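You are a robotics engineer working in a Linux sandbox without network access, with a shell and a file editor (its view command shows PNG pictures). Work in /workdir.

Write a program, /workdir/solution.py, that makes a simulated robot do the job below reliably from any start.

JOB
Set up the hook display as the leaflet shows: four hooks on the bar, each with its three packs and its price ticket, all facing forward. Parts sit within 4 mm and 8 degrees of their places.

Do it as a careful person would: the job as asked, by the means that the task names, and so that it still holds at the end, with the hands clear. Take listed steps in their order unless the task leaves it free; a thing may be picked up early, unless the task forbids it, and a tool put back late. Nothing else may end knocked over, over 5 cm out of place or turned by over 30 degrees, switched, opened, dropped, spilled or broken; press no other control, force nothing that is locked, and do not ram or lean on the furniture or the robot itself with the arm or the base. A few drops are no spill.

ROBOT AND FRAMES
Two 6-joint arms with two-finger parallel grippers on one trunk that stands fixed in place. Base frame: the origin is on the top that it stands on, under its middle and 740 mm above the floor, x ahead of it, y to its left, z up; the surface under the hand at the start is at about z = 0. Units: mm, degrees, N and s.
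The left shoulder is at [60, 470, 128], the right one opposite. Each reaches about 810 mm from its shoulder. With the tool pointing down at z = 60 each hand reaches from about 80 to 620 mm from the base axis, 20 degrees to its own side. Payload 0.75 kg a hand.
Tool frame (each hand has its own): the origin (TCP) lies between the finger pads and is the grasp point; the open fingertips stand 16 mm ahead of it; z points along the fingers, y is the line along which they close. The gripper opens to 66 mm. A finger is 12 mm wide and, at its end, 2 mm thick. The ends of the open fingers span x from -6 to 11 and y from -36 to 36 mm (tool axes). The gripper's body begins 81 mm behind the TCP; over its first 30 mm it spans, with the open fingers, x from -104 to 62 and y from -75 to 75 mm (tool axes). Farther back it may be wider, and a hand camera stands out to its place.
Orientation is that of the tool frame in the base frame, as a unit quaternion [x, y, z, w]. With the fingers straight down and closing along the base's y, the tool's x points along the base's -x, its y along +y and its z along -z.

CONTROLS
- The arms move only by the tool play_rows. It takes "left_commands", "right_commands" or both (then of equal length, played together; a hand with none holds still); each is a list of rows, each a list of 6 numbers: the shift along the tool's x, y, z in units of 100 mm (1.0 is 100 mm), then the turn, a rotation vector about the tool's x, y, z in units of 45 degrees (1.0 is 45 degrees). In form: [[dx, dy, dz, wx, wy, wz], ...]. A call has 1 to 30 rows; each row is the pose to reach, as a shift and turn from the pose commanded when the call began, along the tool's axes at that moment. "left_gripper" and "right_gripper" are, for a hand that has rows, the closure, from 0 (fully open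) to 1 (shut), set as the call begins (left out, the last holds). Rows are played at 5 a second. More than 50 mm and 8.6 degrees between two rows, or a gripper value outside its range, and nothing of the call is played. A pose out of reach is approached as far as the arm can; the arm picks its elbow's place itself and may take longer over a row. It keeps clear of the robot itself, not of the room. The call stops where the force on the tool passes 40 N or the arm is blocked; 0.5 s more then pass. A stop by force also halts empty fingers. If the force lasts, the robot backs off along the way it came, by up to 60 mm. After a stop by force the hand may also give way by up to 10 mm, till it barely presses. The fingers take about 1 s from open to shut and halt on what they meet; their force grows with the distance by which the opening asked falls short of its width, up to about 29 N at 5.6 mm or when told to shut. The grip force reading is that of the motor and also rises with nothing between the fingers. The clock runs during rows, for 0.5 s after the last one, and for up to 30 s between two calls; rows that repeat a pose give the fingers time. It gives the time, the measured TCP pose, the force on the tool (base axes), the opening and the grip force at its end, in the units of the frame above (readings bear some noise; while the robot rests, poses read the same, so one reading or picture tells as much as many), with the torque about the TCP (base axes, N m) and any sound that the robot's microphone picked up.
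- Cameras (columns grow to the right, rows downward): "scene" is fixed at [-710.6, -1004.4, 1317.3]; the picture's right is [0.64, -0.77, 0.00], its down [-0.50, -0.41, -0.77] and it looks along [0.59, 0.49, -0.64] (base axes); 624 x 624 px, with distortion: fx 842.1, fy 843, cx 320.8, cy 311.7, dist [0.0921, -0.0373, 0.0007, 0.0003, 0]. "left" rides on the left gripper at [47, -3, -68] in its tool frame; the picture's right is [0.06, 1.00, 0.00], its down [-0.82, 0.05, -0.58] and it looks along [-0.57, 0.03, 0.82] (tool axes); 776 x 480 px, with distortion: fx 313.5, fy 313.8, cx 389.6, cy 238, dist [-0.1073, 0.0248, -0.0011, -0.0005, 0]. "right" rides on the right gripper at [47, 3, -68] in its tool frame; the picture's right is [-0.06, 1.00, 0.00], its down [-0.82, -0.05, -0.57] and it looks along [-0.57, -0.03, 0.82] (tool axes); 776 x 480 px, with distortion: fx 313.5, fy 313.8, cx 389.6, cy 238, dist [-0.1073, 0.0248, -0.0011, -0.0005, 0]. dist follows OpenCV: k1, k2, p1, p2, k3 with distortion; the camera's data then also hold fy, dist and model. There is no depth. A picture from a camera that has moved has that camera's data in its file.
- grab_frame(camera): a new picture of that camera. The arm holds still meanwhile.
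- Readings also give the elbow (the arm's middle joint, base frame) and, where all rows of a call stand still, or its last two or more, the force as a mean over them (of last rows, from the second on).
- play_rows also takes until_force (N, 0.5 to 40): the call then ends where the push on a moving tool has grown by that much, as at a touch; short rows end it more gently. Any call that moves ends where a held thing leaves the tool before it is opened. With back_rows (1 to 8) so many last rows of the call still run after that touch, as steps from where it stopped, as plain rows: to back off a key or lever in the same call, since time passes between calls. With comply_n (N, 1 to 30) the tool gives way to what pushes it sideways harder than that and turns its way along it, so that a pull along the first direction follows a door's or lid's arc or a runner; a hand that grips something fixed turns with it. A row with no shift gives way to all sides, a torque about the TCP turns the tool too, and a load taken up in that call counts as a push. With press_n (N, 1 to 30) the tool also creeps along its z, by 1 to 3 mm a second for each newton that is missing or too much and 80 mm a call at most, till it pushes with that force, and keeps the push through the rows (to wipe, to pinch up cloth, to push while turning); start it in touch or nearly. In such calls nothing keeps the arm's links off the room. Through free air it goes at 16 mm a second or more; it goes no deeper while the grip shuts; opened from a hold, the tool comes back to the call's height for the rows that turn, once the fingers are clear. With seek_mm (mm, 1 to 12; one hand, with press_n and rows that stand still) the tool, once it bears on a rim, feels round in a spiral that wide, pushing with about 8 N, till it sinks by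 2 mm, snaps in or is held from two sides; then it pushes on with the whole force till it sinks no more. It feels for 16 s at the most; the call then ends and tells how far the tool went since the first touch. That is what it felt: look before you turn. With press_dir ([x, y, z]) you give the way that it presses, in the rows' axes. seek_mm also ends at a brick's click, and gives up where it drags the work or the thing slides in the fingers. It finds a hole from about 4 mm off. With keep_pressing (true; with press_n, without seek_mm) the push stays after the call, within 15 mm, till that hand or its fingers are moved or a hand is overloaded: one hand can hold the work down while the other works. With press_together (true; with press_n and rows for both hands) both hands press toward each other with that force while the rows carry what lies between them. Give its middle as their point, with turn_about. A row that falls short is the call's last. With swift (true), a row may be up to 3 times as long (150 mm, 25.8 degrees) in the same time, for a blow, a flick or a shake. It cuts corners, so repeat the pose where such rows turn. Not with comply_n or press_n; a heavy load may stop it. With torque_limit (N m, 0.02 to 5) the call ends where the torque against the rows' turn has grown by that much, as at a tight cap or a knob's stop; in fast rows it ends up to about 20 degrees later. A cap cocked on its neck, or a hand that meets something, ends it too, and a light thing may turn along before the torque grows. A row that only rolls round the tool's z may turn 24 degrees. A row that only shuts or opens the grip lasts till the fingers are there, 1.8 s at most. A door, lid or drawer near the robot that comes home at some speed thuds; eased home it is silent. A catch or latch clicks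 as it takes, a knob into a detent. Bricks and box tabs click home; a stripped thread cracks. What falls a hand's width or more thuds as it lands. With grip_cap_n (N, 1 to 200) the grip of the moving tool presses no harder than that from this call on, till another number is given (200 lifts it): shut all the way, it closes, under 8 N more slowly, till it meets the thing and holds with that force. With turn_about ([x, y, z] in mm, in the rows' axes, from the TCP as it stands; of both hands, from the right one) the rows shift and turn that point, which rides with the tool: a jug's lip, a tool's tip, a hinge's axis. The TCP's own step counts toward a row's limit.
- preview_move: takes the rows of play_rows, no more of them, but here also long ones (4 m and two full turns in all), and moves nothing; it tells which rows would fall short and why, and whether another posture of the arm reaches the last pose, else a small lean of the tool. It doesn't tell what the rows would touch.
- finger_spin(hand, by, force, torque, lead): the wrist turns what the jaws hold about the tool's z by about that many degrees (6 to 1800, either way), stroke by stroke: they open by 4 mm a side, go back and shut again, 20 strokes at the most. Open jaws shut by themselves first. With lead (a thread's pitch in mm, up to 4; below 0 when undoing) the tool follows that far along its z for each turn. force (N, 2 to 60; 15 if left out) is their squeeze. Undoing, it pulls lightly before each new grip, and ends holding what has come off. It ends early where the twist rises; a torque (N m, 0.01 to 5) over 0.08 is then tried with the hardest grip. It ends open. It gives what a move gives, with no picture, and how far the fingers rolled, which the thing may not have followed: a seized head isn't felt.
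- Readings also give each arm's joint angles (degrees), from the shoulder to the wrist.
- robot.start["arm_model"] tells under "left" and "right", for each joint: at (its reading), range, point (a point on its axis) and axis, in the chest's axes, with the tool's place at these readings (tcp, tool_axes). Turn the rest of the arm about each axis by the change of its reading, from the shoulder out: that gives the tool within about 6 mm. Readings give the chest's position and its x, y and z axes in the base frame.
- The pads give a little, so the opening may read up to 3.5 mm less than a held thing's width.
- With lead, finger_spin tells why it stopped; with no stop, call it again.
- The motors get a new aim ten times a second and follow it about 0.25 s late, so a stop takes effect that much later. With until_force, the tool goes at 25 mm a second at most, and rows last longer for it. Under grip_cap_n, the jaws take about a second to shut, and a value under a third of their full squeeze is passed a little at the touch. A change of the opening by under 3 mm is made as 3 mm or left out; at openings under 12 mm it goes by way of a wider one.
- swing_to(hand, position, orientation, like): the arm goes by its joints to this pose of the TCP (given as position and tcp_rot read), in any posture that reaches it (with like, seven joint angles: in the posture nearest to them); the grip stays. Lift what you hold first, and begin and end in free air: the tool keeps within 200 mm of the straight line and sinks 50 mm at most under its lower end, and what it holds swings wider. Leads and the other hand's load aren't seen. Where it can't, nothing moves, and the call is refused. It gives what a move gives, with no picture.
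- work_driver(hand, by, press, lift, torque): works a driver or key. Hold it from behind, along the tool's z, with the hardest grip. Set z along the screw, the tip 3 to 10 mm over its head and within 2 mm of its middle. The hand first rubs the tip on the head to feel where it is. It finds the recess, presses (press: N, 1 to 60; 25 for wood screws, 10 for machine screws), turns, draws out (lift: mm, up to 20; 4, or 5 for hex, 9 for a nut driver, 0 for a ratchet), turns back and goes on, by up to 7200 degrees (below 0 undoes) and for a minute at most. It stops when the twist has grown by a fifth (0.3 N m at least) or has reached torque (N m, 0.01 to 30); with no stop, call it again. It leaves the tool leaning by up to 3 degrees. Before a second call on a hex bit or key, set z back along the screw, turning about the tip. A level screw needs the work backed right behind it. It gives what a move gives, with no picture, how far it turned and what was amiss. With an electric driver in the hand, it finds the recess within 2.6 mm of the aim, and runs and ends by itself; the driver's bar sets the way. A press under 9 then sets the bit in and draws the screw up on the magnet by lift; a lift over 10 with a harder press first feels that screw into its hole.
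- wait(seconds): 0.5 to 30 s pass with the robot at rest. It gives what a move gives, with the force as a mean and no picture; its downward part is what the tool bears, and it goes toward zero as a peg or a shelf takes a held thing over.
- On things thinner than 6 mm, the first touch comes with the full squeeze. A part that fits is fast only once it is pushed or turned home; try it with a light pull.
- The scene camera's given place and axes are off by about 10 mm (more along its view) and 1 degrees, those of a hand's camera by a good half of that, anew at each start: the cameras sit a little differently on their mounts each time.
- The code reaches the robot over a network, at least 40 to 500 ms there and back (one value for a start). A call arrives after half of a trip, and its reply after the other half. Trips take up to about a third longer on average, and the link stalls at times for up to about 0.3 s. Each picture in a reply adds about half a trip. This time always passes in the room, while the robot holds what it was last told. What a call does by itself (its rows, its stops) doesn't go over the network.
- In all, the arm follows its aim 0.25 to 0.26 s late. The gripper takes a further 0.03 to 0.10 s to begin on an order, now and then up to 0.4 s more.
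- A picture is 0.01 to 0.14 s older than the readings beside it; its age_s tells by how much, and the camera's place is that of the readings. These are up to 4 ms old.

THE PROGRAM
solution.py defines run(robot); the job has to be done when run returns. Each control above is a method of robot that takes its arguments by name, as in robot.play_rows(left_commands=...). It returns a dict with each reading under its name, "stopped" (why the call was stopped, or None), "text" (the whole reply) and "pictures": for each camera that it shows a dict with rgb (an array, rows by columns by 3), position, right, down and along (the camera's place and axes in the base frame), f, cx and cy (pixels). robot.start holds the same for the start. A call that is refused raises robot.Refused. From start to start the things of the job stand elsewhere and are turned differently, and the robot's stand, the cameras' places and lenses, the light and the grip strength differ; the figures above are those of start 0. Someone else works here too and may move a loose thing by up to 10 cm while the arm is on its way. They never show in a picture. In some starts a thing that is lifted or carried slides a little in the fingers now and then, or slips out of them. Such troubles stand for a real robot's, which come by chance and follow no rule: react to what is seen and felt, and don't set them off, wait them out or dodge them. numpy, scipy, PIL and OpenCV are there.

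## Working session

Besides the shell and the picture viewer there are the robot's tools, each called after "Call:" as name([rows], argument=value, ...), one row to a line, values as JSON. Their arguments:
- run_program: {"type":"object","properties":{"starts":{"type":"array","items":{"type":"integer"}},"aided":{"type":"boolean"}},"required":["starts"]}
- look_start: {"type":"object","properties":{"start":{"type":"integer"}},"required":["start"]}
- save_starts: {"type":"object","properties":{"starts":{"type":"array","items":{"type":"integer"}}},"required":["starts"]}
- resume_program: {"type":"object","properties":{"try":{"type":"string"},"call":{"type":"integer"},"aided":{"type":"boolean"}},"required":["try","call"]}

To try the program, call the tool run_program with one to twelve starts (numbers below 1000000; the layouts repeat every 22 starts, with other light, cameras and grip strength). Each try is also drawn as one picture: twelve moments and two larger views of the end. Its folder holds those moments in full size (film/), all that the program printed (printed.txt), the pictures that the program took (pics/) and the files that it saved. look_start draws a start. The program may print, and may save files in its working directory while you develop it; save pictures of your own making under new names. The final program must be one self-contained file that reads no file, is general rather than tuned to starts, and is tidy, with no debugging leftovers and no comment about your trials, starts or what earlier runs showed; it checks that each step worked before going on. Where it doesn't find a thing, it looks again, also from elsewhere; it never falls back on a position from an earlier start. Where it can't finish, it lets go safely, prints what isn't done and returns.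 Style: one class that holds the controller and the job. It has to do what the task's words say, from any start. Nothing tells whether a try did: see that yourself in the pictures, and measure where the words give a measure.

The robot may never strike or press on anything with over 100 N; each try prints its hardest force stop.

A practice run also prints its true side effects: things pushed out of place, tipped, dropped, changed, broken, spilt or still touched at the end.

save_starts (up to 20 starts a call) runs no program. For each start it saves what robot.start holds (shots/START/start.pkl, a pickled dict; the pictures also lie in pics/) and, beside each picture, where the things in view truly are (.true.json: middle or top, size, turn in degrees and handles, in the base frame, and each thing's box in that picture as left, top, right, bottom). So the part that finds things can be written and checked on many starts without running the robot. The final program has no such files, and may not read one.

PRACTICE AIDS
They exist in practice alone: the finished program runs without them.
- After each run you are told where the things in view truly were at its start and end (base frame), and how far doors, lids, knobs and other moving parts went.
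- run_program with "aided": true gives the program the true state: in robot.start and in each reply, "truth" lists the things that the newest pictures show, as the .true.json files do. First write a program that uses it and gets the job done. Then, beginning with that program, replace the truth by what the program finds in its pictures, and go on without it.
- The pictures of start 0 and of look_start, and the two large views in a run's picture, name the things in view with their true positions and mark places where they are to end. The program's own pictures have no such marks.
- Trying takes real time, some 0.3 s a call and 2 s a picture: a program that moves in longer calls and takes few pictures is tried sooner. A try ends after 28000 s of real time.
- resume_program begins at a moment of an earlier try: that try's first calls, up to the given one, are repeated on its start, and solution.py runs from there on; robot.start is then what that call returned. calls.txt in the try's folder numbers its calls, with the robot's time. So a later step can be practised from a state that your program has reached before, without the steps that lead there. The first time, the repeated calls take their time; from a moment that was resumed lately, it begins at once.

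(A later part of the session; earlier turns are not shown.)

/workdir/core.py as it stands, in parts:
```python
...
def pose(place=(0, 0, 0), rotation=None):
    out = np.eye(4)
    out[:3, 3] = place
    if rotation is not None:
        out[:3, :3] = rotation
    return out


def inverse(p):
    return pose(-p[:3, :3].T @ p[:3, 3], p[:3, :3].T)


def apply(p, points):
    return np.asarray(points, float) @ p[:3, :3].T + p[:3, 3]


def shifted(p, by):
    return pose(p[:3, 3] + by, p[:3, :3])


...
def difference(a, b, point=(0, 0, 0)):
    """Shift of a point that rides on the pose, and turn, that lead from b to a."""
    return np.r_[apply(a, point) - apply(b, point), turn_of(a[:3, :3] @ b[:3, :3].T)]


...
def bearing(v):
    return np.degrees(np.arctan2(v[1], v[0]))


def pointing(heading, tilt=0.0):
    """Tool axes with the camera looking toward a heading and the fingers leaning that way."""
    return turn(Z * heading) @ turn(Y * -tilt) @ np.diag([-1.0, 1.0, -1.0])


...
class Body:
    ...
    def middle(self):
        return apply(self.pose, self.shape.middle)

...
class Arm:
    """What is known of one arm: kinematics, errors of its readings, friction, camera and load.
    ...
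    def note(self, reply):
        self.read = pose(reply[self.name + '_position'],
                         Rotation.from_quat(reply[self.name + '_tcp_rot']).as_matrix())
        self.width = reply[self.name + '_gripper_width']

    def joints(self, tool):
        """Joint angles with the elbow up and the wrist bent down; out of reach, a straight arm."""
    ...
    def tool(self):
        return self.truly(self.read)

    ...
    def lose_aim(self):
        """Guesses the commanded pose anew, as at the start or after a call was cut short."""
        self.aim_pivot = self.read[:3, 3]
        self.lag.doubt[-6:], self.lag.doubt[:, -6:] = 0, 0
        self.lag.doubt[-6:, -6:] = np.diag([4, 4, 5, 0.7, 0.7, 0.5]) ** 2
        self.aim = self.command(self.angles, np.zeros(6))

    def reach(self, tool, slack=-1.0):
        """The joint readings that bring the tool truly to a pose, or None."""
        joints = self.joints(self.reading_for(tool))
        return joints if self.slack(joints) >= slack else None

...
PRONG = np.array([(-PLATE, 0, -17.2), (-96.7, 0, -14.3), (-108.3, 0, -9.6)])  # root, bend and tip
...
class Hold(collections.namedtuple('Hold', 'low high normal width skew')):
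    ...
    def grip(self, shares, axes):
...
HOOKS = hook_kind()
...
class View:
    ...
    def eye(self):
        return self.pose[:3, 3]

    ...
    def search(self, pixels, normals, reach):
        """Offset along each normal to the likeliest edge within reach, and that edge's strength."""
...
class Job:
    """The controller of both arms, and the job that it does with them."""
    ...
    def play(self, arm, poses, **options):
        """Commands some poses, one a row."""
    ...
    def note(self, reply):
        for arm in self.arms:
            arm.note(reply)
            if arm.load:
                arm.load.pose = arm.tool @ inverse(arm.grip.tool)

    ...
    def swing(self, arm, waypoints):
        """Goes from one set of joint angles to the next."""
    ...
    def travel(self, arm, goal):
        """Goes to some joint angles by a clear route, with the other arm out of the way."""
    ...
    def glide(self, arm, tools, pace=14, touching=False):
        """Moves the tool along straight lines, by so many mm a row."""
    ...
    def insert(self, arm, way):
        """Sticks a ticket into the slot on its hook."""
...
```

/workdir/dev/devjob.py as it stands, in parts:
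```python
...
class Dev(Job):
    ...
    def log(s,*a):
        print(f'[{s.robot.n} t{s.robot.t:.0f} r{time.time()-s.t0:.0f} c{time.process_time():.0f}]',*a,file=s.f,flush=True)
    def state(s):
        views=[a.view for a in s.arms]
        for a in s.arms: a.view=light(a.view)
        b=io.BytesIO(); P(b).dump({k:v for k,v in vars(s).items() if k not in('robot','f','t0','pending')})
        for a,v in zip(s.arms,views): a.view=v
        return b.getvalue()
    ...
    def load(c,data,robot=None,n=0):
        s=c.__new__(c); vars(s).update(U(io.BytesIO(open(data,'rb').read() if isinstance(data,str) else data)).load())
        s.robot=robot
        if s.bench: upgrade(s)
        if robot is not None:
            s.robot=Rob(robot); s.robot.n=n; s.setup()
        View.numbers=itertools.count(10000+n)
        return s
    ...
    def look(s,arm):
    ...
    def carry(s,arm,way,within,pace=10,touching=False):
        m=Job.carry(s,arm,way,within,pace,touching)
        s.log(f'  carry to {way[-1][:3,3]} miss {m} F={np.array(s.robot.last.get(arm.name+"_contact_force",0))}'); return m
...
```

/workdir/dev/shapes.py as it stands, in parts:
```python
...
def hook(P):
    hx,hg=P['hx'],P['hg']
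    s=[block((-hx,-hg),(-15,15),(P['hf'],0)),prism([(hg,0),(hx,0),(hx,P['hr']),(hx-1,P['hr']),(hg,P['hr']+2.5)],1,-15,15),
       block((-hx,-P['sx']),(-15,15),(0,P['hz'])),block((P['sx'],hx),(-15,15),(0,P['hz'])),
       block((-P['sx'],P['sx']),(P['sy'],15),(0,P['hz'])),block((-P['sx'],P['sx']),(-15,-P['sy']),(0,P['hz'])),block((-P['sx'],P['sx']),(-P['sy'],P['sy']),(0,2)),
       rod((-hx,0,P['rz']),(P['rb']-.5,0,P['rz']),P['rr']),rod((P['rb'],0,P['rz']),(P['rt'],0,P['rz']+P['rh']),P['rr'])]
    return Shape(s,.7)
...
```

View /workdir/start0/pics/000_scene.png

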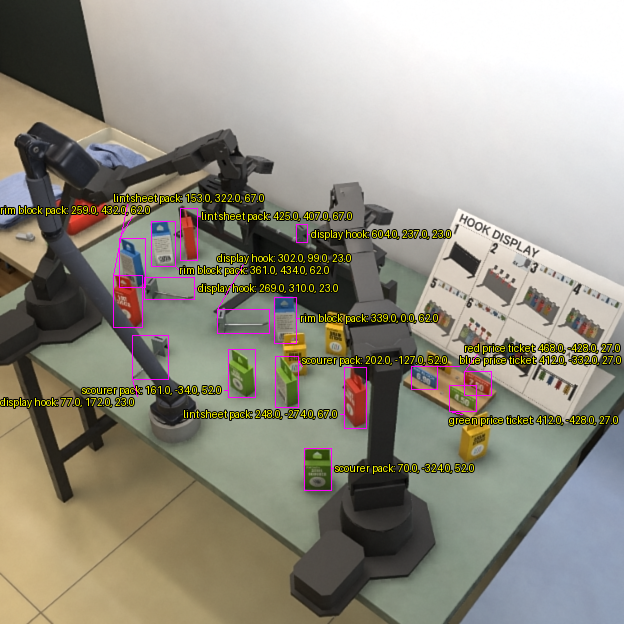

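```bash
cd /workdir && cat > solution.py <<'E'
import sys; sys.path.insert(0,'/workdir/dev')
from devjob import *
def run(robot):
    s=Dev.load('/workdir/runs/018_start0/st/0591.pkl',robot,591)
    try: go(s)
    except Exception:
        s.log(traceback.format_exc()); print('crash')
def go(s):
    arm=s.arms[1]; part=arm.load; slot=s.bench.steps[-1][0]
    s.travel(arm,arm.reach(slot.way()[0]@arm.grip.tool)); s.look(arm)
    for dx,dy in ((0,0),(2,0),(-2,0),(0,2),(0,-2),(2,2)):
        way=slot.way()
        Job.carry(s,arm,[shifted(way[2],np.array([dx,dy,17]))],1.5); s.look(arm)
        p0=part.pose; t0=s.robot.t
        rep=s.robot.play_rows(right_commands=[[0]*6]*3,press_n=5,seek_mm=4,press_dir=list(-arm.tool[2,:3]))
        s.note(rep); arm.lose_aim()
        s.log('TRIAL',dx,dy,'dt',s.robot.t-t0,'moved',difference(part.pose,p0),'left',difference(part.pose,way[2]),[l for l in rep['text'].split('\n') if not l.startswith(('left_','right_','chest','t:'))])
        s.look(arm); s.log('   seen',difference(part.pose,slot.way()[2]),'hook',difference(slot.hook.part.pose,slot.hook.nominal))
        s.glide(arm,[shifted(arm.tool,Z*(way[0][2,3]-part.pose[2,3]))],6); s.look(arm)
        s.log('   hook',difference(slot.hook.part.pose,slot.hook.nominal))
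E
```

```text
(no output)
```

Call:
resume_program(try="018_start0", call=591, aided=true)

```text
start 0: the program ran to its end; ended at 1352 s after 59 calls; force stops 0; side effects: hd ticket scourer is still touched; picture: runs/019_start0/film.png
truly, at the start (base frame, mm): display hook middle [604.0, 237.0, 23.0], turned -105.0 degrees; green price ticket middle [412.0, -428.0, 27.0], turned -90.0 degrees; scourer pack middle [70.0, -324.0, 52.0], turned -51.0 degrees; scourer pack middle [161.0, -34.0, 52.0], turned -92.0 degrees; scourer pack middle [202.0, -127.0, 52.0], turned 69.0 degrees; display hook middle [269.0, 310.0, 23.0], turned 23.0 degrees; blue price ticket middle [412.0, -332.0, 27.0], turned -90.0 degrees; rim block pack middle [361.0, 434.0, 62.0], turned 140.0 degrees; rim block pack middle [339.0, 0.0, 62.0], turned 133.0 degrees; rim block pack middle [259.0, 432.0, 62.0], turned 94.0 degrees; display hook middle [77.0, 172.0, 23.0], turned -74.0 degrees; red price ticket middle [468.0, -428.0, 27.0], turned -90.0 degrees; lint sheet pack middle [248.0, -274.0, 67.0], turned -112.0 degrees; lint sheet pack middle [153.0, 322.0, 67.0], turned -76.0 degrees; lint sheet pack middle [425.0, 407.0, 67.0], turned 55.0 degrees; display hook middle [302.0, 99.0, 23.0], turned 38.0 degrees
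truly, at the end (base frame, mm): display hook middle [384.0, 28.0, 196.0], turned -90.0 degrees; green price ticket middle [423.0, 119.0, 240.0], turned -84.0 degrees; scourer pack middle [365.0, 120.0, 147.0], turned -90.0 degrees; scourer pack middle [401.0, 82.0, 52.0], turned -98.0 degrees; scourer pack middle [394.0, 125.0, 147.0], turned -89.0 degrees; display hook middle [384.0, -149.0, 196.0], turned -90.0 degrees; blue price ticket middle [412.0, -332.0, 27.0], turned -90.0 degrees; rim block pack middle [357.0, 28.0, 137.0], turned -90.0 degrees; rim block pack middle [385.0, 28.0, 137.0], turned -90.0 degrees; rim block pack middle [413.0, 28.0, 137.0], turned -90.0 degrees; display hook middle [384.0, -61.0, 196.0], turned -90.0 degrees; red price ticket middle [468.0, -428.0, 27.0], turned -90.0 degrees; lint sheet pack middle [411.0, -61.0, 132.0], turned -90.0 degrees; lint sheet pack middle [382.0, -61.0, 132.0], turned -90.0 degrees; lint sheet pack middle [355.0, -61.0, 132.0], turned -90.0 degrees; display hook middle [384.0, 121.0, 196.0], turned -90.0 degrees
```

```bash
cd /workdir; cut -c1-420 runs/019_start0/log.txt | grep -v REPLY; cat tmp/dryall.txt | grep -v "^ "
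```

```text
[594 t1186 r12 c1] look right 0.2s loc=1 [ 0.8 -0.6  0.4 -0.1  0.2  0.2] unseen=28 inhand=[-0.8 -0.3  0.4 -0.2  0.2  0.9] w=1.9
[595 t1189 r15 c1]   settle(1.5) [-0.9  0.3 -0.5  0.   0.1 -0.1] -> [-0.9  0.3 -0.5  0.   0.1 -0.1] in 0
[596 t1189 r16 c2] look right 0.2s loc=1 [-0.1 -0.5  0.2  0.   0.   0. ] unseen=28 inhand=[-0.3  0.4  1.4  0.2 -0.9 -1. ] w=1.9
[597 t1208 r62 c2] TRIAL 0 0 dt 19.299999999999955 moved [ 4.1  3.8 -2.9  3.1 -1.6 -0.9] left [ 4.6  4.6 15.   4.  -2.6 -0.3] ["right joints allow a turn about the tool's z of: [230.0, -110.0]", 'the right tool went since the first touch: [2.8, 2.5, -1.0]']
[598 t1208 r63 c2] look right 0.2s loc=1 [-0.1  0.  -0.1  0.1  0.   0. ] unseen=28 inhand=[ 0.8 -0.  -0.5  1.6  5.1 -0. ] w=1.9
[598 t1208 r63 c2]    seen [ 5.6  1.3 12.2 -0.9 -3.3 -2.1] hook [ 1.7 -0.2 -0.6  0.1 -3.4  0.1]
[600 t1210 r69 c2] look right 0.2s loc=1 [ 0.1  0.1 -0.1 -0.   0.  -0. ] unseen=28 inhand=[-0.  -0.   0.1  0.1  0.5  0. ] w=1.9
[600 t1210 r69 c2]    hook [ 1.7 -0.2 -0.6  0.1 -3.4  0.1]
[606 t1219 r90 c2]   settle(1.5) [-0.6  0.7  4.8  0.9 -0.1  0.2] -> [ 0.9  0.1  5.1  1.4  0.  -0.5] in 5
[607 t1219 r92 c2] look right 0.2s loc=1 [ 0.2  0.2 -0.   0.  -0.   0. ] unseen=28 inhand=[-1.5  0.1  0.7 -1.7 -1.1 -0.2] w=1.9
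[608 t1233 r126 c2] TRIAL 2 0 dt 14.0 moved [ -2.2  -1.9 -11.3   1.9   0.3   0.6] left [-2.4 -0.1  2.2  1.6  0.8  2.8] ["right joints allow a turn about the tool's z of: [240.0, -100.0]", 'the right tool went since the first touch: [-2.3, -4.7, -11.9]', 'stopped in row 3 (right hand): it sank and bears again, or is held from two sides; the commanded pose is now the measured one']
[609 t1233 r128 c3] look right 0.3s loc=1 [-0.4  0.  -0.2  0.   0.1 -0.2] unseen=28 inhand=[ 0.1  0.   1.1 -0.3 -0.8 -0. ] w=1.9
[609 t1233 r128 c3]    seen [-1.3  3.3  1.3  2.  -0.6  3.1] hook [-0.4 -2.7  0.2  0.4 -1.9 -0.1]
[611 t1236 r135 c3] look right 0.2s loc=1 [ 0.4 -0.3  0.1 -0.  -0.   0.1] unseen=28 inhand=[-0.3  0.   0.3  0.3 -0.8  0.1] w=1.9
[611 t1236 r135 c3]    hook [-0.4 -2.7  0.2  0.4 -1.9 -0.1]
[612 t1238 r137 c3]   settle(1.5) [-0.   0.8 -0.1 -0.3  0.1 -0.2] -> [-0.   0.8 -0.1 -0.3  0.1 -0.2] in 0
[613 t1238 r138 c3] look right 0.2s loc=1 [ 0.3 -0.1  0.1  0.  -0.2  0.1] unseen=28 inhand=[-0.7 -0.  -0.3 -0.   0.9 -0.1] w=1.9
[614 t1256 r177 c3] TRIAL -2 0 dt 17.59999999999991 moved [  1.6   8.6 -15.9   1.9  -1.   -0.4] left [-0.3  7.1  1.6  1.3 -1.3 -0.1] ["right joints allow a turn about the tool's z of: [240.0, -110.0]", 'the right tool went since the first touch: [0.4, 7.9, -11.9]', 'stopped in row 3 (right hand): it sank and bears again, or is held from two sides; the commanded pose is now the measured one']
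[615 t1256 r179 c3] look right 0.2s loc=1 [-0.5  0.3 -0.3 -0.  -0.  -0.3] unseen=28 inhand=[  4.1  -0.1   2.5   0.  -12.2   1. ] w=1.9
[615 t1256 r179 c4]    seen [-0.9  8.6  4.6 16.4 -0.8 -0.9] hook [-0.7  0.1 -0.8 -2.5 -1.9  0.5]
[617 t1259 r185 c4] look right 0.2s loc=1 [ 0.3  0.2  0.1 -0.   0.1  0.1] unseen=28 inhand=[ 0.2  0.1 -0.6  0.2  0.2 -0.4] w=1.9
[617 t1259 r185 c4]    hook [-0.7  0.1 -0.8 -2.5 -1.9  0.5]
[623 t1267 r202 c4]   settle(1.5) [ 5.1  3.5 -2.4 -3.2  0.4  0.1] -> [-2.3 -6.9  2.2 -6.   0.4  1.4] in 5
[624 t1267 r203 c4] look right 0.2s loc=1 [-0.  -0.6 -0.1  0.   0.1  0. ] unseen=28 inhand=[ 0.2 -0.2 -1.  -0.2 -0.6  0.5] w=1.9
[625 t1286 r246 c4] TRIAL 0 2 dt 18.5 moved [ 2.4  5.4 -1.8  2.1 -1.6 -0.8] left [ 4.3 12.5 13.8  8.5 -1.4 -2. ] ["right joints allow a turn about the tool's z of: [220.0, -120.0]", 'the right tool went since the first touch: [0.9, 3.8, -2.2]']
[626 t1286 r248 c4] look right 0.2s loc=1 [ 0.4 -0.3  0.5 -0.   0.1  0. ] unseen=28 inhand=[-0.1  0.2  0.5  0.2  0.5 -0.6] w=1.9
[626 t1286 r248 c4]    seen [ 4.3 12.2 14.1  8.  -1.9 -1.7] hook [-0.7  0.1 -0.8 -2.5 -1.9  0.5]
[628 t1288 r253 c4] look right 0.2s loc=1 [-0.2 -0.5 -0.1  0.  -0.  -0. ] unseen=28 inhand=[-0.  -0.   0.4 -0.  -0.1  0.1] w=1.9
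[628 t1288 r253 c4]    hook [-0.7  0.1 -0.8 -2.5 -1.9  0.5]
[634 t1296 r268 c5]   settle(1.5) [ 2.3  7.  16.7  0.3  0.3  0.4] -> [ 1.1  1.3 19.7 -1.1 -0.4  1.1] in 5
[635 t1296 r269 c5] look right 0.3s loc=1 [-0.2  0.8 -0.7  0.2  0.1 -0.2] unseen=28 inhand=[-0.6 -0.1  0.9  1.4 -0.6  0.3] w=1.9
[636 t1314 r304 c5] TRIAL 0 -2 dt 18.299999999999955 moved [-0.1  0.9 -0.2  2.  -2.1  1.1] left [-0.3 -0.2 -3.2  3.8 -2.3 -1.4] ["right joints allow a turn about the tool's z of: [220.0, -120.0]", 'the right tool went since the first touch: [-0.9, -0.3, -0.7]']
[637 t1314 r306 c5] look right 0.2s loc=1 [ 0.3  0.5  0.1  0.1  0.1 -0. ] unseen=28 inhand=[-0.5  0.1  1.3  0.2 -0.2  0.1] w=1.9
[637 t1314 r306 c5]    seen [-0.  -3.5 -3.6 -6.5 -1.3 -1.5] hook [-0.9  8.2 -0.2  8.1 -2.7  0. ]
[639 t1318 r312 c5] look right 0.3s loc=1 [ 0.3 -0.  -0.9  0.   0.  -0.1] unseen=28 inhand=[-0.   0.1  0.3 -1.2  0.1 -1.2] w=1.9
[639 t1318 r312 c5]    hook [-1.1  6.7  0.6 10.6 -3.   0.3]
[645 t1326 r326 c5]   settle(1.5) [ 2.4  3.1 20.4  1.6 -1.4 -0.1] -> [ 24.1 -13.6   7.4   1.2  -1.4  -2.7] in 5
[646 t1326 r328 c6] look right 0.3s loc=1 [-0.2 -0.4  0.9 -0.   0.   0.2] unseen=28 inhand=[-0.7 -0.1  0.5 -0.2  1.5  0.4] w=1.9
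[647 t1347 r379 c6] TRIAL 2 2 dt 21.200000000000045 moved [ -3.8  -2.  -43.    2.2  -0.8   5.1] left [-26.6  12.7 -32.8  -0.7   1.    8.1] ["right joints allow a turn about the tool's z of: [240.0, -100.0]", 'the right tool went since the first touch: [-3.3, -6.9, -2.2]']
[648 t1347 r381 c6] look right 0.2s loc=1 [-0.3  0.1 -0.   0.  -0.   0. ] unseen=28 inhand=[ 0.5  0.3 -0.2  0.4 -1.6 -1. ] w=1.9
[648 t1347 r381 c6]    seen [-27.2   9.3 -34.2  -0.1  -1.    7.9] hook [-0.7 10.7  2.7 11.8 -2.1  0.7]
[650 t1351 r394 c6] look right 0.3s loc=1 [ 0.4  0.7 -0.4 -0.1  0.1 -0.2] unseen=28 inhand=[-0.   0.   0.3 -0.1 -0.1 -0.1] w=1.9
[650 t1351 r394 c6]    hook [-0.5  0.6  0.2  1.7 -2.2 -0. ]
1 moves 25 rows 3778 looks 148 cpu 49 undone ['red ticket', 'yellow ticket'] parts 20
Setback: the right arm finds no clear route.
2 moves 30 rows 4363 looks 160 cpu 106 undone [] parts 20
Setback: the right arm finds no clear route.
Setback: the right arm finds no clear route.
Setback: the right arm finds no clear route.
Setback: the right arm finds no clear route.
Setback: the right arm finds no clear route.
Setback: the right arm finds no clear route.
Setback: the right arm finds no clear route.
Setback: the right arm finds no clear route.
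Setback: the right arm finds no clear route.
Setback: the right arm finds no clear route.
Setback: the right arm finds no clear route.
Setback: the right arm finds no clear route.
Setback: the right arm finds no clear route.
Setback: the right arm finds no clear route.
Setback: the right arm finds no clear route.
Setback: the right arm finds no clear route.
Setback: the right arm finds no clear route.
Setback: the right arm finds no clear route.
3 moves 24 rows 997 looks 33 cpu 91 undone ['hook 1', 'hook 2', 'hook 3'] parts 20
Setback: the left arm finds no clear route.
Setback: the left arm finds no clear route.
Setback: the left arm finds no clear route.
Setback: the left arm finds no clear route.
Setback: the left arm finds no clear route.
Setback: the left arm finds no clear route.
Setback: the left arm finds no clear route.
Setback: the left arm finds no clear route.
Setback: the left arm finds no clear route.
Setback: the left arm finds no clear route.
Setback: the left arm finds no clear route.
Setback: the left arm finds no clear route.
Setback: the left arm finds no clear route.
Setback: the left arm finds no clear route.
Setback: the left arm finds no clear route.
Setback: the left arm finds no clear route.
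Setback: the left arm finds no clear route.
Setback: the left arm finds no clear route.
Setback: the left arm finds no clear route.
Setback: the left arm finds no clear route.
Setback: the left arm finds no clear route.
Setback: the left arm finds no clear route.
Setback: the left arm finds no clear route.
Setback: the left arm finds no clear route.
Setback: the left arm finds no clear route.
Setback: the left arm finds no clear route.
Setback: the left arm finds no clear route.
Setback: the left arm finds no clear route.
Setback: the left arm finds no clear route.
Setback: the left arm finds no clear route.
Setback: the left arm finds no clear route.
Setback: the left arm finds no clear route.
Setback: the left arm finds no clear route.
Setback: the left arm finds no clear route.
Setback: the left arm finds no clear route.
Setback: the left arm finds no clear route.
Setback: the left arm finds no clear route.
4 moves 49 rows 1725 looks 61 cpu 181 undone ['hook 3', 'green pack 1', 'blue pack 1'] parts 20
Setback: the left arm finds no clear route.
7 moves 27 rows 4125 looks 154 cpu 39 undone [] parts 20
9 moves 9 rows 1286 looks 51 cpu 48 undone ['hook 3', 'green pack 1', 'blue pack 1'] parts 20
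10 moves 30 rows 4371 looks 171 cpu 38 undone [] parts 20
12 moves 29 rows 4552 looks 171 cpu 40 undone [] parts 20
13 moves 27 rows 4047 looks 159 cpu 20 undone [] parts 20
14 moves 25 rows 3828 looks 149 cpu 23 undone [] parts 20
Setback: the left arm finds no clear route.
Setback: the left arm finds no clear route.
Setback: the left arm finds no clear route.
Setback: the left arm finds no clear route.
Setback: the left arm finds no clear route.
Setback: the left arm finds no clear route.
Setback: the left arm finds no clear route.
Setback: the left arm finds no clear route.
15 moves 28 rows 3109 looks 119 cpu 153 undone ['yellow pack 3', 'green ticket', 'blue ticket'] parts 20
16 moves 27 rows 4305 looks 159 cpu 33 undone [] parts 20
17 moves 30 rows 4548 looks 174 cpu 23 undone [] parts 20
18 moves 11 rows 1706 looks 61 cpu 58 undone ['hook 2', 'green pack 1', 'blue pack 1'] parts 20
19 moves 9 rows 1354 looks 51 cpu 31 undone ['hook 4', 'green pack 1', 'blue pack 1'] parts 19
Setback: the left arm finds no clear route.
20 moves 28 rows 4180 looks 159 cpu 24 undone [] parts 20
21 moves 26 rows 4040 looks 155 cpu 36 undone [] parts 20
```

```bash
cd /workdir && cat > dev/acc.py <<'E'
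# acc.py run...: estimated vs true error of the packs, just after they were put
import sys,re,glob,pickle,numpy as np
np.set_printoptions(suppress=True,precision=1,linewidth=200)
rows=[]
for run in sys.argv[1:]:
  for d in sorted(glob.glob(f'runs/{run}*')):
    T=None
    for f in sorted(glob.glob(d+'/st/look*.pkl'))[:25]:
        for t in pickle.load(open(f,'rb'))[3] or []:
            if t['name'].startswith('green price'): T=np.array(t['centre'])+(23,413,0)
        if T is not None: break
    last=None
    for l in open(d+'/log.txt'):
        if 'MOVE' in l: mv=l; cs=[]
        if 'carry to' in l: last=np.array(re.search(r'miss \[(.*?)\]',l)[1].split(),float)
        m=re.search(r'PUT (\w+) pack \[(.*?)\] err \[(.*?)\] seen (\w+) \| true (.*?) \[(.*?)\]',l)
        if m and 'pack' in m[5] and re.search(r'-> \w+ pack (\d)',mv):
            k=int(re.search(r'-> \w+ pack (\d)',mv)[1]); t=np.array(eval(m[6])); e=np.array(m[3].split(),float)
            if abs(t[1]-float(m[2].split()[1]))>30: continue
            te=t[0]-(T[0]-25.2-28*(k-1))
            if abs(te)>10: continue
            rows.append((k,te,e[0],-last[0],e[4]))
            if '-v' in sys.argv: print(d[-8:],m[1],k,'true %.1f'%te,'est',e,'miss',last,re.search(r'approach (\[.*?\])',mv)[1])
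r=np.array(rows)
for k in (1,2,3): print(k,r[r[:,0]==k].mean(0),r[r[:,0]==k].std(0))
print('true-est',(r[:,1]-r[:,2]).mean(),(r[:,1]-r[:,2]).std(),'true-ctl',(r[:,1]-r[:,3]).mean(),(r[:,1]-r[:,3]).std(),'max',abs(r[:,1]).max())
E
python dev/acc.py 018 -v
cat > solution.py <<'E'
import sys; sys.path.insert(0,'/workdir/dev')
from devjob import *
def run(robot):
    s=Dev(robot); arm=s.arms[1]
    s.swing(arm,[arm.parked])
    A=arm.joints(pose((390,-330,340),pointing(0,30))); B=arm.joints(pose((450,-200,300),pointing(20,30)))
    for j in (A,B,arm.parked,A): s.swing(arm,[j])
    for k in range(3):
        rep=s.robot.play_rows(right_commands=[[-0.05*i,0.03*i,0.05*i*(k-1),0,0,0] for i in range(1,10)],until_force=0.5)
        s.note(rep); r0=arm.read; arm.lose_aim(); guess=arm.aim
        s.note(s.robot.wait(seconds=1)); print(rep['stopped'],'sag after',difference(arm.read,r0),'guess-read',difference(guess,r0))
        chain=np.eye(4); play=s.play
        def spy(a,poses,**o):
            nonlocal chain
            chain=chain@inverse(a.aim)@poses[-1]; return play(a,poses,**o)
        s.play=spy
        for j in (A,B,A,B,A): s.swing(arm,[j])
        s.play=play
        print('  learnt-read',difference(arm.aim@inverse(chain),r0))
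E
```

```text
8_start0 red 1 true 1.2 est [ 1.1 -1.3 -1.4 -1.5 -0.2  0.1] miss [-0.3  0.1 -0.9] [ 0.3  0.  -1. ]
8_start0 blue 1 true 0.2 est [ 0.2 -0.9  0.1  0.2  0.  -0.1] miss [ 0.3  0.2 -0.8] [ 0.3  0.  -1. ]
8_start0 green 1 true 0.2 est [ 0.5 -0.4 -1.3  0.1 -0.   0. ] miss [ 0.3  0.5 -1. ] [ 0.3  0.  -1. ]
8_start0 blue 2 true -0.8 est [-0.4 -1.  -1.6 -0.   0.  -0.2] miss [-0.3  0.2 -1.3] [ 0.3  0.  -1. ]
8_start0 red 2 true 0.2 est [-1.  -0.7 -1.   0.  -1.   0.5] miss [-0.4  0.2 -1.3] [ 0.7  0.  -0.7]
8_start0 green 2 true 0.2 est [-0.2 -0.4 -1.9  0.2 -0.4  0.4] miss [ 0.2  0.6 -0.3] [ 0.3  0.  -1. ]
8_start0 blue 3 true 0.2 est [ 0.7 -1.6 -3.4 -0.6 -0.2  0.2] miss [-0.3  1.2 -0.5] [ 0.2  0.  -1. ]
8_start0 red 3 true 1.2 est [ 0.7 -1.5 -3.9 -0.3 -0.   0.1] miss [-0.9  0.2  1.3] [ 0.6  0.  -0.8]
8_start0 green 3 true 0.2 est [ 0.1 -0.2 -2.6  0.3 -0.   0.2] miss [-0.9 -1.1  0.4] [ 0.3  0.  -1. ]
_start28 blue 1 true 2.2 est [ 2.2  0.5 -1.2  0.5 -0.4  0. ] miss [-1.  -0.5 -0.7] [ 0.3  0.  -1. ]
_start28 red 1 true -0.8 est [-0.8  0.1 -0.6 -0.1 -0.  -0. ] miss [-0.  -0.3  0.1] [ 0.3  0.  -1. ]
_start28 green 1 true 0.2 est [ 0.1 -0.7 -1.   0.2  0.1  0.1] miss [-0.2 -0.8 -1.3] [ 0.6  0.  -0.8]
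_start28 blue 2 true -1.8 est [-1.4 -0.1 -3.6  0.1  0.   0.1] miss [0.1 0.8 0.8] [ 0.3  0.  -1. ]
_start28 green 2 true 1.2 est [ 0.5 -0.9 -3.7 -0.2  0.2  0.2] miss [-0.  -0.7 -0.6] [ 0.3  0.  -1. ]
_start28 red 2 true -0.8 est [-1.   0.8 -0.9  0.1 -0.3  0.1] miss [-0.4 -0.2 -0.2] [ 0.9  0.  -0.5]
_start28 green 3 true 1.2 est [ 1.  -1.2 -4.  -1.8 -0.2  0.4] miss [-0.2  0.4 -0.1] [ 0.3  0.  -1. ]
_start28 blue 3 true -2.8 est [-2.   0.2 -3.3  0.3  0.1  0.1] miss [0.4 0.  2.9] [ 0.  0. -1.]
_start28 red 3 true -0.8 est [-1.2  0.1 -2.  -0.   0.2 -0.5] miss [-0.5 -1.  -1.1] [ 0.9  0.  -0.5]
_start30 blue 1 true 1.2 est [ 1.4 -1.4 -1.5 -0.4 -0.3  0.1] miss [-0.4  1.  -1. ] [ 0.3  0.  -1. ]
_start30 red 1 true -0.8 est [-1.3 -0.9 -0.3  0.  -0.  -0.5] miss [-0.5  0.4  0.8] [ 0.3  0.  -1. ]
_start30 green 1 true 1.2 est [ 1.6 -1.7 -1.4 -1.3 -0.2  0.2] miss [-0.4  0.7  0.7] [ 0.3  0.  -1. ]
_start30 blue 2 true 1.2 est [ 1.  -0.8 -2.7 -0.1 -0.4  0. ] miss [-0.4  0.1 -0.5] [ 0.3  0.  -1. ]
_start30 red 2 true 1.2 est [ 1.3 -0.8 -2.7 -0.  -0.5 -0. ] miss [-0.8  0.4 -0.6] [ 0.3  0.  -1. ]
_start30 green 2 true -0.8 est [-0.3 -1.  -1.1 -0.1 -0.1 -0.1] miss [-0.4 -0.5 -0.6] [ 0.3  0.  -1. ]
_start30 blue 3 true 2.2 est [ 2.4 -0.3 -3.7  0.2 -0.4 -0.2] miss [-1.4 -0.5  0.4] [ 0.3  0.  -1. ]
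_start30 red 3 true 0.2 est [-0.4 -0.6 -2.3 -1.   0.2  0.1] miss [ 0.3 -0.3 -1.9] [ 0.  0. -1.]
_start30 green 3 true 2.2 est [ 1.7 -1.6 -3.5 -0.6 -0.4  0.3] miss [-0.6  0.6 -0.2] [ 0.3  0.  -1. ]
8_start5 blue 1 true 0.2 est [ 1.1 -1.  -1.1 -1.  -0.3  0. ] miss [-0.1  0.1 -0.2] [ 0.3  0.  -1. ]
8_start5 green 1 true 1.2 est [ 1.1  2.  -0.8  0.   0.3  0. ] miss [-0.5 -0.6  0.5] [ 0.3  0.  -1. ]
8_start5 red 1 true 0.2 est [ 0.4  0.5 -1.4  0.8 -0.2 -0.2] miss [-0.9  0.7 -1.6] [ 0.3  0.  -1. ]
8_start5 blue 2 true 1.2 est [ 1.2  0.6 -2.6  1.5 -0.1 -0.3] miss [-0.8 -0.1  0.1] [ 0.3  0.  -1. ]
8_start5 green 2 true 0.2 est [ 0.8  1.9 -1.4  0.1 -0.2 -0.2] miss [-0.2 -0.7 -2.1] [ 0.5  0.  -0.9]
8_start5 red 2 true 0.2 est [ 0.6  0.6 -2.9  1.3 -0.1 -0.3] miss [-0.2  0.2 -0.4] [ 0.3  0.  -1. ]
8_start5 blue 3 true 0.2 est [ 0.3 -0.4 -2.8  0.  -0.2 -0. ] miss [ 0.2 -0.1 -1.5] [ 0.3  0.  -1. ]
8_start5 green 3 true 1.2 est [ 1.1  1.4 -3.5 -1.3 -0.2  0.1] miss [-1.1  0.6 -1.1] [ 0.3  0.  -1. ]
8_start5 red 3 true 1.2 est [ 1.1  0.5 -3.7  1.1 -0.2 -0.2] miss [-0.4 -0.1 -0. ] [ 0.3  0.  -1. ]
1 [ 1.   0.5  0.6  0.3 -0.1] [0.  0.8 1.  0.4 0.2]
2 [ 2.   0.1  0.1  0.3 -0.2] [0.  1.  0.9 0.3 0.3]
3 [ 3.   0.5  0.5  0.5 -0.1] [0.  1.3 1.2 0.5 0.2]
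true-est -1.1384411931677127e-14 0.43204937989385733 true-ctl 0.04166666666665529 0.9154158132297646 max 2.8000000000000114
```

Call:
run_program(starts=[0], aided=true)

```text
start 0: the program ran to its end; ended at 50 s after 26 calls; force stops 0; side effects: none; picture: runs/020_start0/film.png
truly, at the start (base frame, mm): display hook middle [604.0, 237.0, 23.0], turned -105.0 degrees; green price ticket middle [412.0, -428.0, 27.0], turned -90.0 degrees; scourer pack middle [70.0, -324.0, 52.0], turned -51.0 degrees; scourer pack middle [161.0, -34.0, 52.0], turned -92.0 degrees; scourer pack middle [202.0, -127.0, 52.0], turned 69.0 degrees; display hook middle [269.0, 310.0, 23.0], turned 23.0 degrees; blue price ticket middle [412.0, -332.0, 27.0], turned -90.0 degrees; rim block pack middle [361.0, 434.0, 62.0], turned 140.0 degrees; rim block pack middle [339.0, 0.0, 62.0], turned 133.0 degrees; rim block pack middle [259.0, 432.0, 62.0], turned 94.0 degrees; display hook middle [77.0, 172.0, 23.0], turned -74.0 degrees; red price ticket middle [468.0, -428.0, 27.0], turned -90.0 degrees; lint sheet pack middle [248.0, -274.0, 67.0], turned -112.0 degrees; lint sheet pack middle [153.0, 322.0, 67.0], turned -76.0 degrees; lint sheet pack middle [425.0, 407.0, 67.0], turned 55.0 degrees; display hook middle [302.0, 99.0, 23.0], turned 38.0 degrees
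truly, at the end (base frame, mm): display hook middle [604.0, 237.0, 23.0], turned -105.0 degrees; green price ticket middle [412.0, -428.0, 27.0], turned -90.0 degrees; scourer pack middle [70.0, -324.0, 52.0], turned -51.0 degrees; scourer pack middle [161.0, -34.0, 52.0], turned -92.0 degrees; scourer pack middle [202.0, -127.0, 52.0], turned 69.0 degrees; display hook middle [269.0, 310.0, 23.0], turned 23.0 degrees; blue price ticket middle [412.0, -332.0, 27.0], turned -90.0 degrees; rim block pack middle [361.0, 434.0, 62.0], turned 140.0 degrees; rim block pack middle [339.0, 0.0, 62.0], turned 133.0 degrees; rim block pack middle [259.0, 432.0, 62.0], turned 94.0 degrees; display hook middle [77.0, 172.0, 23.0], turned -74.0 degrees; red price ticket middle [468.0, -428.0, 27.0], turned -90.0 degrees; lint sheet pack middle [248.0, -274.0, 67.0], turned -112.0 degrees; lint sheet pack middle [153.0, 322.0, 67.0], turned -76.0 degrees; lint sheet pack middle [425.0, 407.0, 67.0], turned 55.0 degrees; display hook middle [302.0, 99.0, 23.0], turned 38.0 degrees
stopped in row 5 (right hand): the force on the tool changed by as much as was asked; the commanded pose now lies on the row's line, as far along as the tool got sag after [0. 0. 0. 0. 0. 0.] guess-read [-0.9 -1.3  7.1  0.4 -1.  -0. ]
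  learnt-read [-2.6 -2.6  7.4  0.3 -1.1  0.1]
stopped in row 2 (right hand): the force on the tool changed by as much as was asked; the commanded pose now lies on the row's line, as far along as the tool got sag after [ 0.   0.  -0.1  0.   0.   0. ] guess-read [-0.4 -1.   6.8  0.4 -1.  -0. ]
  learnt-read [-1.7 -1.3  2.9  0.3 -0.7  0.1]
stopped in row 2 (right hand): the force on the tool changed by as much as was asked; the commanded pose now lies on the row's line, as far along as the tool got sag after [-0.2 -0.2  0.3 -0.  -0.  -0. ] guess-read [-0.4 -1.2  6.8  0.4 -1.  -0.1]
  learnt-read [-1.5 -2.   7.9  0.4 -0.9 -0.3]
```

```bash
cd /workdir && cat > tmp/t.py <<'E'
import sys; sys.path.insert(0,'/workdir/dev')
from devjob import *
import glob
for f in sorted(glob.glob('shots/*/start.pkl'))[:8]:
    st=pickle.load(open(f,'rb'))
    for n in ('left','right'):
        a=Arm(n,st); print(f[6:8],n,a.shoulder,np.array([a.upper,a.fore,a.hand]),a.angles-np.array(st[n+'_joint angles'])[[0,1,3,4,5,6]])
E
python tmp/t.py; cat dev/plot.py dev/plotall.py; grep -h -B1 -A1 "SETBACK" tmp/dry4.txt | head -8 | cut -c1-200; tail -5 tmp/dry18.txt | cut -c1-200;  tail -4 tmp/dry1.txt | cut -c1-200
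```

```text
0/ left [ 59.9 470.1 128.2] [305.8 300.1 199.7] [-121.8   11.4  -11.3    0.1    0.  -121. ]
0/ right [  59.9 -469.9  128.2] [305.9 300.  199.7] [  0.   11.2 -11.1  -0.   -0.1  -0. ]
1/ left [ 60.1 470.1 127.9] [305.9 300.1 199.7] [ -0.6  11.2 -11.3   0.2   0.   -0. ]
1/ right [  60.1 -469.9  127.9] [305.9 300.1 199.7] [  0.   11.2 -11.2   0.    0.    0.1]
10 left [ 60.1 470.  127.9] [305.9 300.  199.7] [-98.   11.2 -11.3  -0.    0.1 -97.7]
10 right [  60.1 -470.   127.9] [305.9 300.  199.7] [  0.   11.2 -11.2   0.    0.    0. ]
11 left [ 59.8 470.  128. ] [305.9 300.  199.7] [  0.2  11.3 -11.3   0.    0.    0.6]
11 right [  59.8 -470.   128. ] [305.9 300.  199.7] [ -0.1  11.3 -11.3  -0.    0.   -0. ]
12 left [ 60.  470.  127.8] [305.9 300.  199.8] [-123.    11.2  -11.3    0.1   -0.  -122.4]
12 right [  60.  -470.   127.8] [305.9 300.  199.7] [  0.1  11.3 -11.3  -0.    0.    0.1]
13 left [ 60.  470.1 128. ] [305.8 300.1 199.8] [-122.2   11.2  -11.2   -0.    -0.  -121.6]
13 right [  60.  -469.9  128. ] [305.9 300.1 199.7] [  0.   11.2 -11.2  -0.1   0.1   0.1]
14 left [ 59.9 469.9 128.1] [305.9 300.  199.8] [ -0.6  11.2 -11.2   0.4  -0.   -0.7]
14 right [  59.9 -470.1  128.1] [305.9 300.  199.7] [ -0.   11.2 -11.2   0.1  -0.   -0. ]
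15 left [ 60. 470. 128.] [305.9 299.9 199.8] [-120.6   11.1  -11.1   -0.1   -0.1 -120. ]
15 right [  60. -470.  128.] [305.9 300.1 199.7] [  0.   11.3 -11.2   0.   -0.1  -0. ]
from devjob import *
COL={'green':(0,170,0),'blue':(255,80,0),'red':(0,0,230),'yellow':(0,200,230),None:(90,90,90)}
def plot(B,title='',extra=()):
    S=.5; im=np.full((400,700,3),255,np.uint8)
    P=lambda p:np.c_[(700-p[:,1])*S,(760-p[:,0])*S]
    for b in [B.display]+B.fixed+B.parts+list(extra):
        c=COL[b.kind.colour] if isinstance(b,Part) else (230,230,230) if b is B.display else (170,150,150)
        for so in b.shape.solids:
            cv2.fillConvexPoly(im,cv2.convexHull((P(apply(b.pose,so.corners))*8).astype(np.int32)),c,shift=3)
        if isinstance(b,Part) and b.kind.name=='pack':
            q=P(apply(b.pose,[(0,0,0),(-30,0,0)])).astype(int); cv2.line(im,tuple(q[0]),tuple(q[1]),(0,0,0),1)
    cv2.putText(im,title,(5,15),0,.5,(0,0,0),1); return im
if __name__=='__main__':
    cv2.imwrite('tmp/m.png',grid([plot(Dev.load(f'runs/{r}/st/surveyed.pkl').bench,r) for r in sys.argv[1:]],2))
from devjob import *
from plot import plot
from dry import state
ims=[cv2.resize(plot(Dev.load(state(int(L))).bench,L),None,fx=.72,fy=.72,interpolation=cv2.INTER_AREA) for L in sys.argv[1:]]
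cv2.imwrite('tmp/m.png',grid(ims,3))
[c24] MOVE left hook [426.8 434.5  16.2] -> hook 1 cost 3.3 approach [ 0.2  0.  -1. ] closing [-0. -1. -0.] plan 0.5s
[c25] SETBACK the left arm finds no clear route
[c25] MOVE left hook [426.8 434.5  41.2] -> hook 1 cost 3.0 approach [ 0.2  0.  -1. ] closing [ 0. -1.  0.] plan 0.0s
[c25] SETBACK the left arm finds no clear route
[c25] MOVE left hook [426.8 434.5  41.2] -> hook 1 cost 4.0 approach [ 0.2  0.  -1. ] closing [ 0. -1.  0.] plan 0.0s
[c26] SETBACK the left arm finds no clear route
[c26] MOVE left hook [426.8 434.5  41.2] -> hook 1 cost 5.0 approach [ 0.2  0.  -1. ] closing [ 0. -1.  0.] plan 0.0s
--
[c40] MOVE left hook [262.3 438.6  23.1] -> [ 150.9 -141.3   31.2] cost 6.9 approach [ 0.3  0.  -1. ] closing [0. 1. 0.] plan 3.9s
[c41] MOVE right hook [ 108.2 -117.4   16.7] -> hook 3 cost 5.1 approach [ 0.3  0.  -1. ] closing [0. 1. 0.] plan 1.0s
[c44] MOVE right blue pack [183.2  32.6  62. ] -> [ 133.2 -267.4   91.7] cost 0.8 approach [ 0.3  0.  -1. ] closing [0. 1. 0.] plan 2.4s
[c49] MOVE right green pack [170.8 -58.9  51.4] -> [ 258.2 -417.4   71.7] cost 1.2 approach [ 0.3  0.  -1. ] closing [0. 1. 0.] plan 5.3s
[c58] NO MOVE for ['hook 2'] missing []
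[c43] MOVE right green ticket [ 366.6 -373.    26.9] -> red ticket cost 2.1 approach [ 0.   0.5 -0.9] closing [1. 0. 0.] plan 0.3s
[c44] MOVE left green ticket [389.3  -4.5 228.5] -> green ticket cost 0.9 approach [ 0.  -0.5 -0.9] closing [1. 0. 0.] plan 0.1s
[c44] MOVE right blue ticket [ 366.5 -277.1   26.9] -> blue ticket cost 1.6 approach [ 0.   0.8 -0.6] closing [1. 0. 0.] plan 0.1s
[c49] NO MOVE for ['red ticket'] missing []
```

```bash
cd /workdir && python dev/plotall.py 3 9 15 18 4 2 && python - <<'E'
import sys; sys.path.insert(0,'/workdir/dev')
from devjob import *
from dry import state
for L in (3,9,15):
    B=Dev.load(state(L)).bench; print(L,B.origin)
    for p in B.parts:
        if p.middle[0]>B.origin[0]-20 and abs(p.middle[1]-B.origin[1])<260: print('  ',p.kind,p.pose[:3,3]-B.origin,round(bearing(p.pose[:3,0])), apply(p.pose,PRONG[2])-B.origin if p.kind is HOOKS else '')
E
```

```text
3 [438.4 -18.9   0. ]
   blue pack [205.8 110.1  90.1] 66 
   hook [ 32.7 159.1  29. ] -25 [-65.9 204.4  21.6]
9 [436.6 -25.5  -0. ]
   hook [207.3 265.5  29.2] 123 [267.2 175.2  21.1]
   hook [ 35.1 -19.5  26.3] 135 [111.1 -96.6  16.9]
15 [436.5 -22.2  -0. ]
   red pack [ 87.2 205.4 101. ] -71 
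   yellow pack [34.2 22.2 81.7] 8 
```

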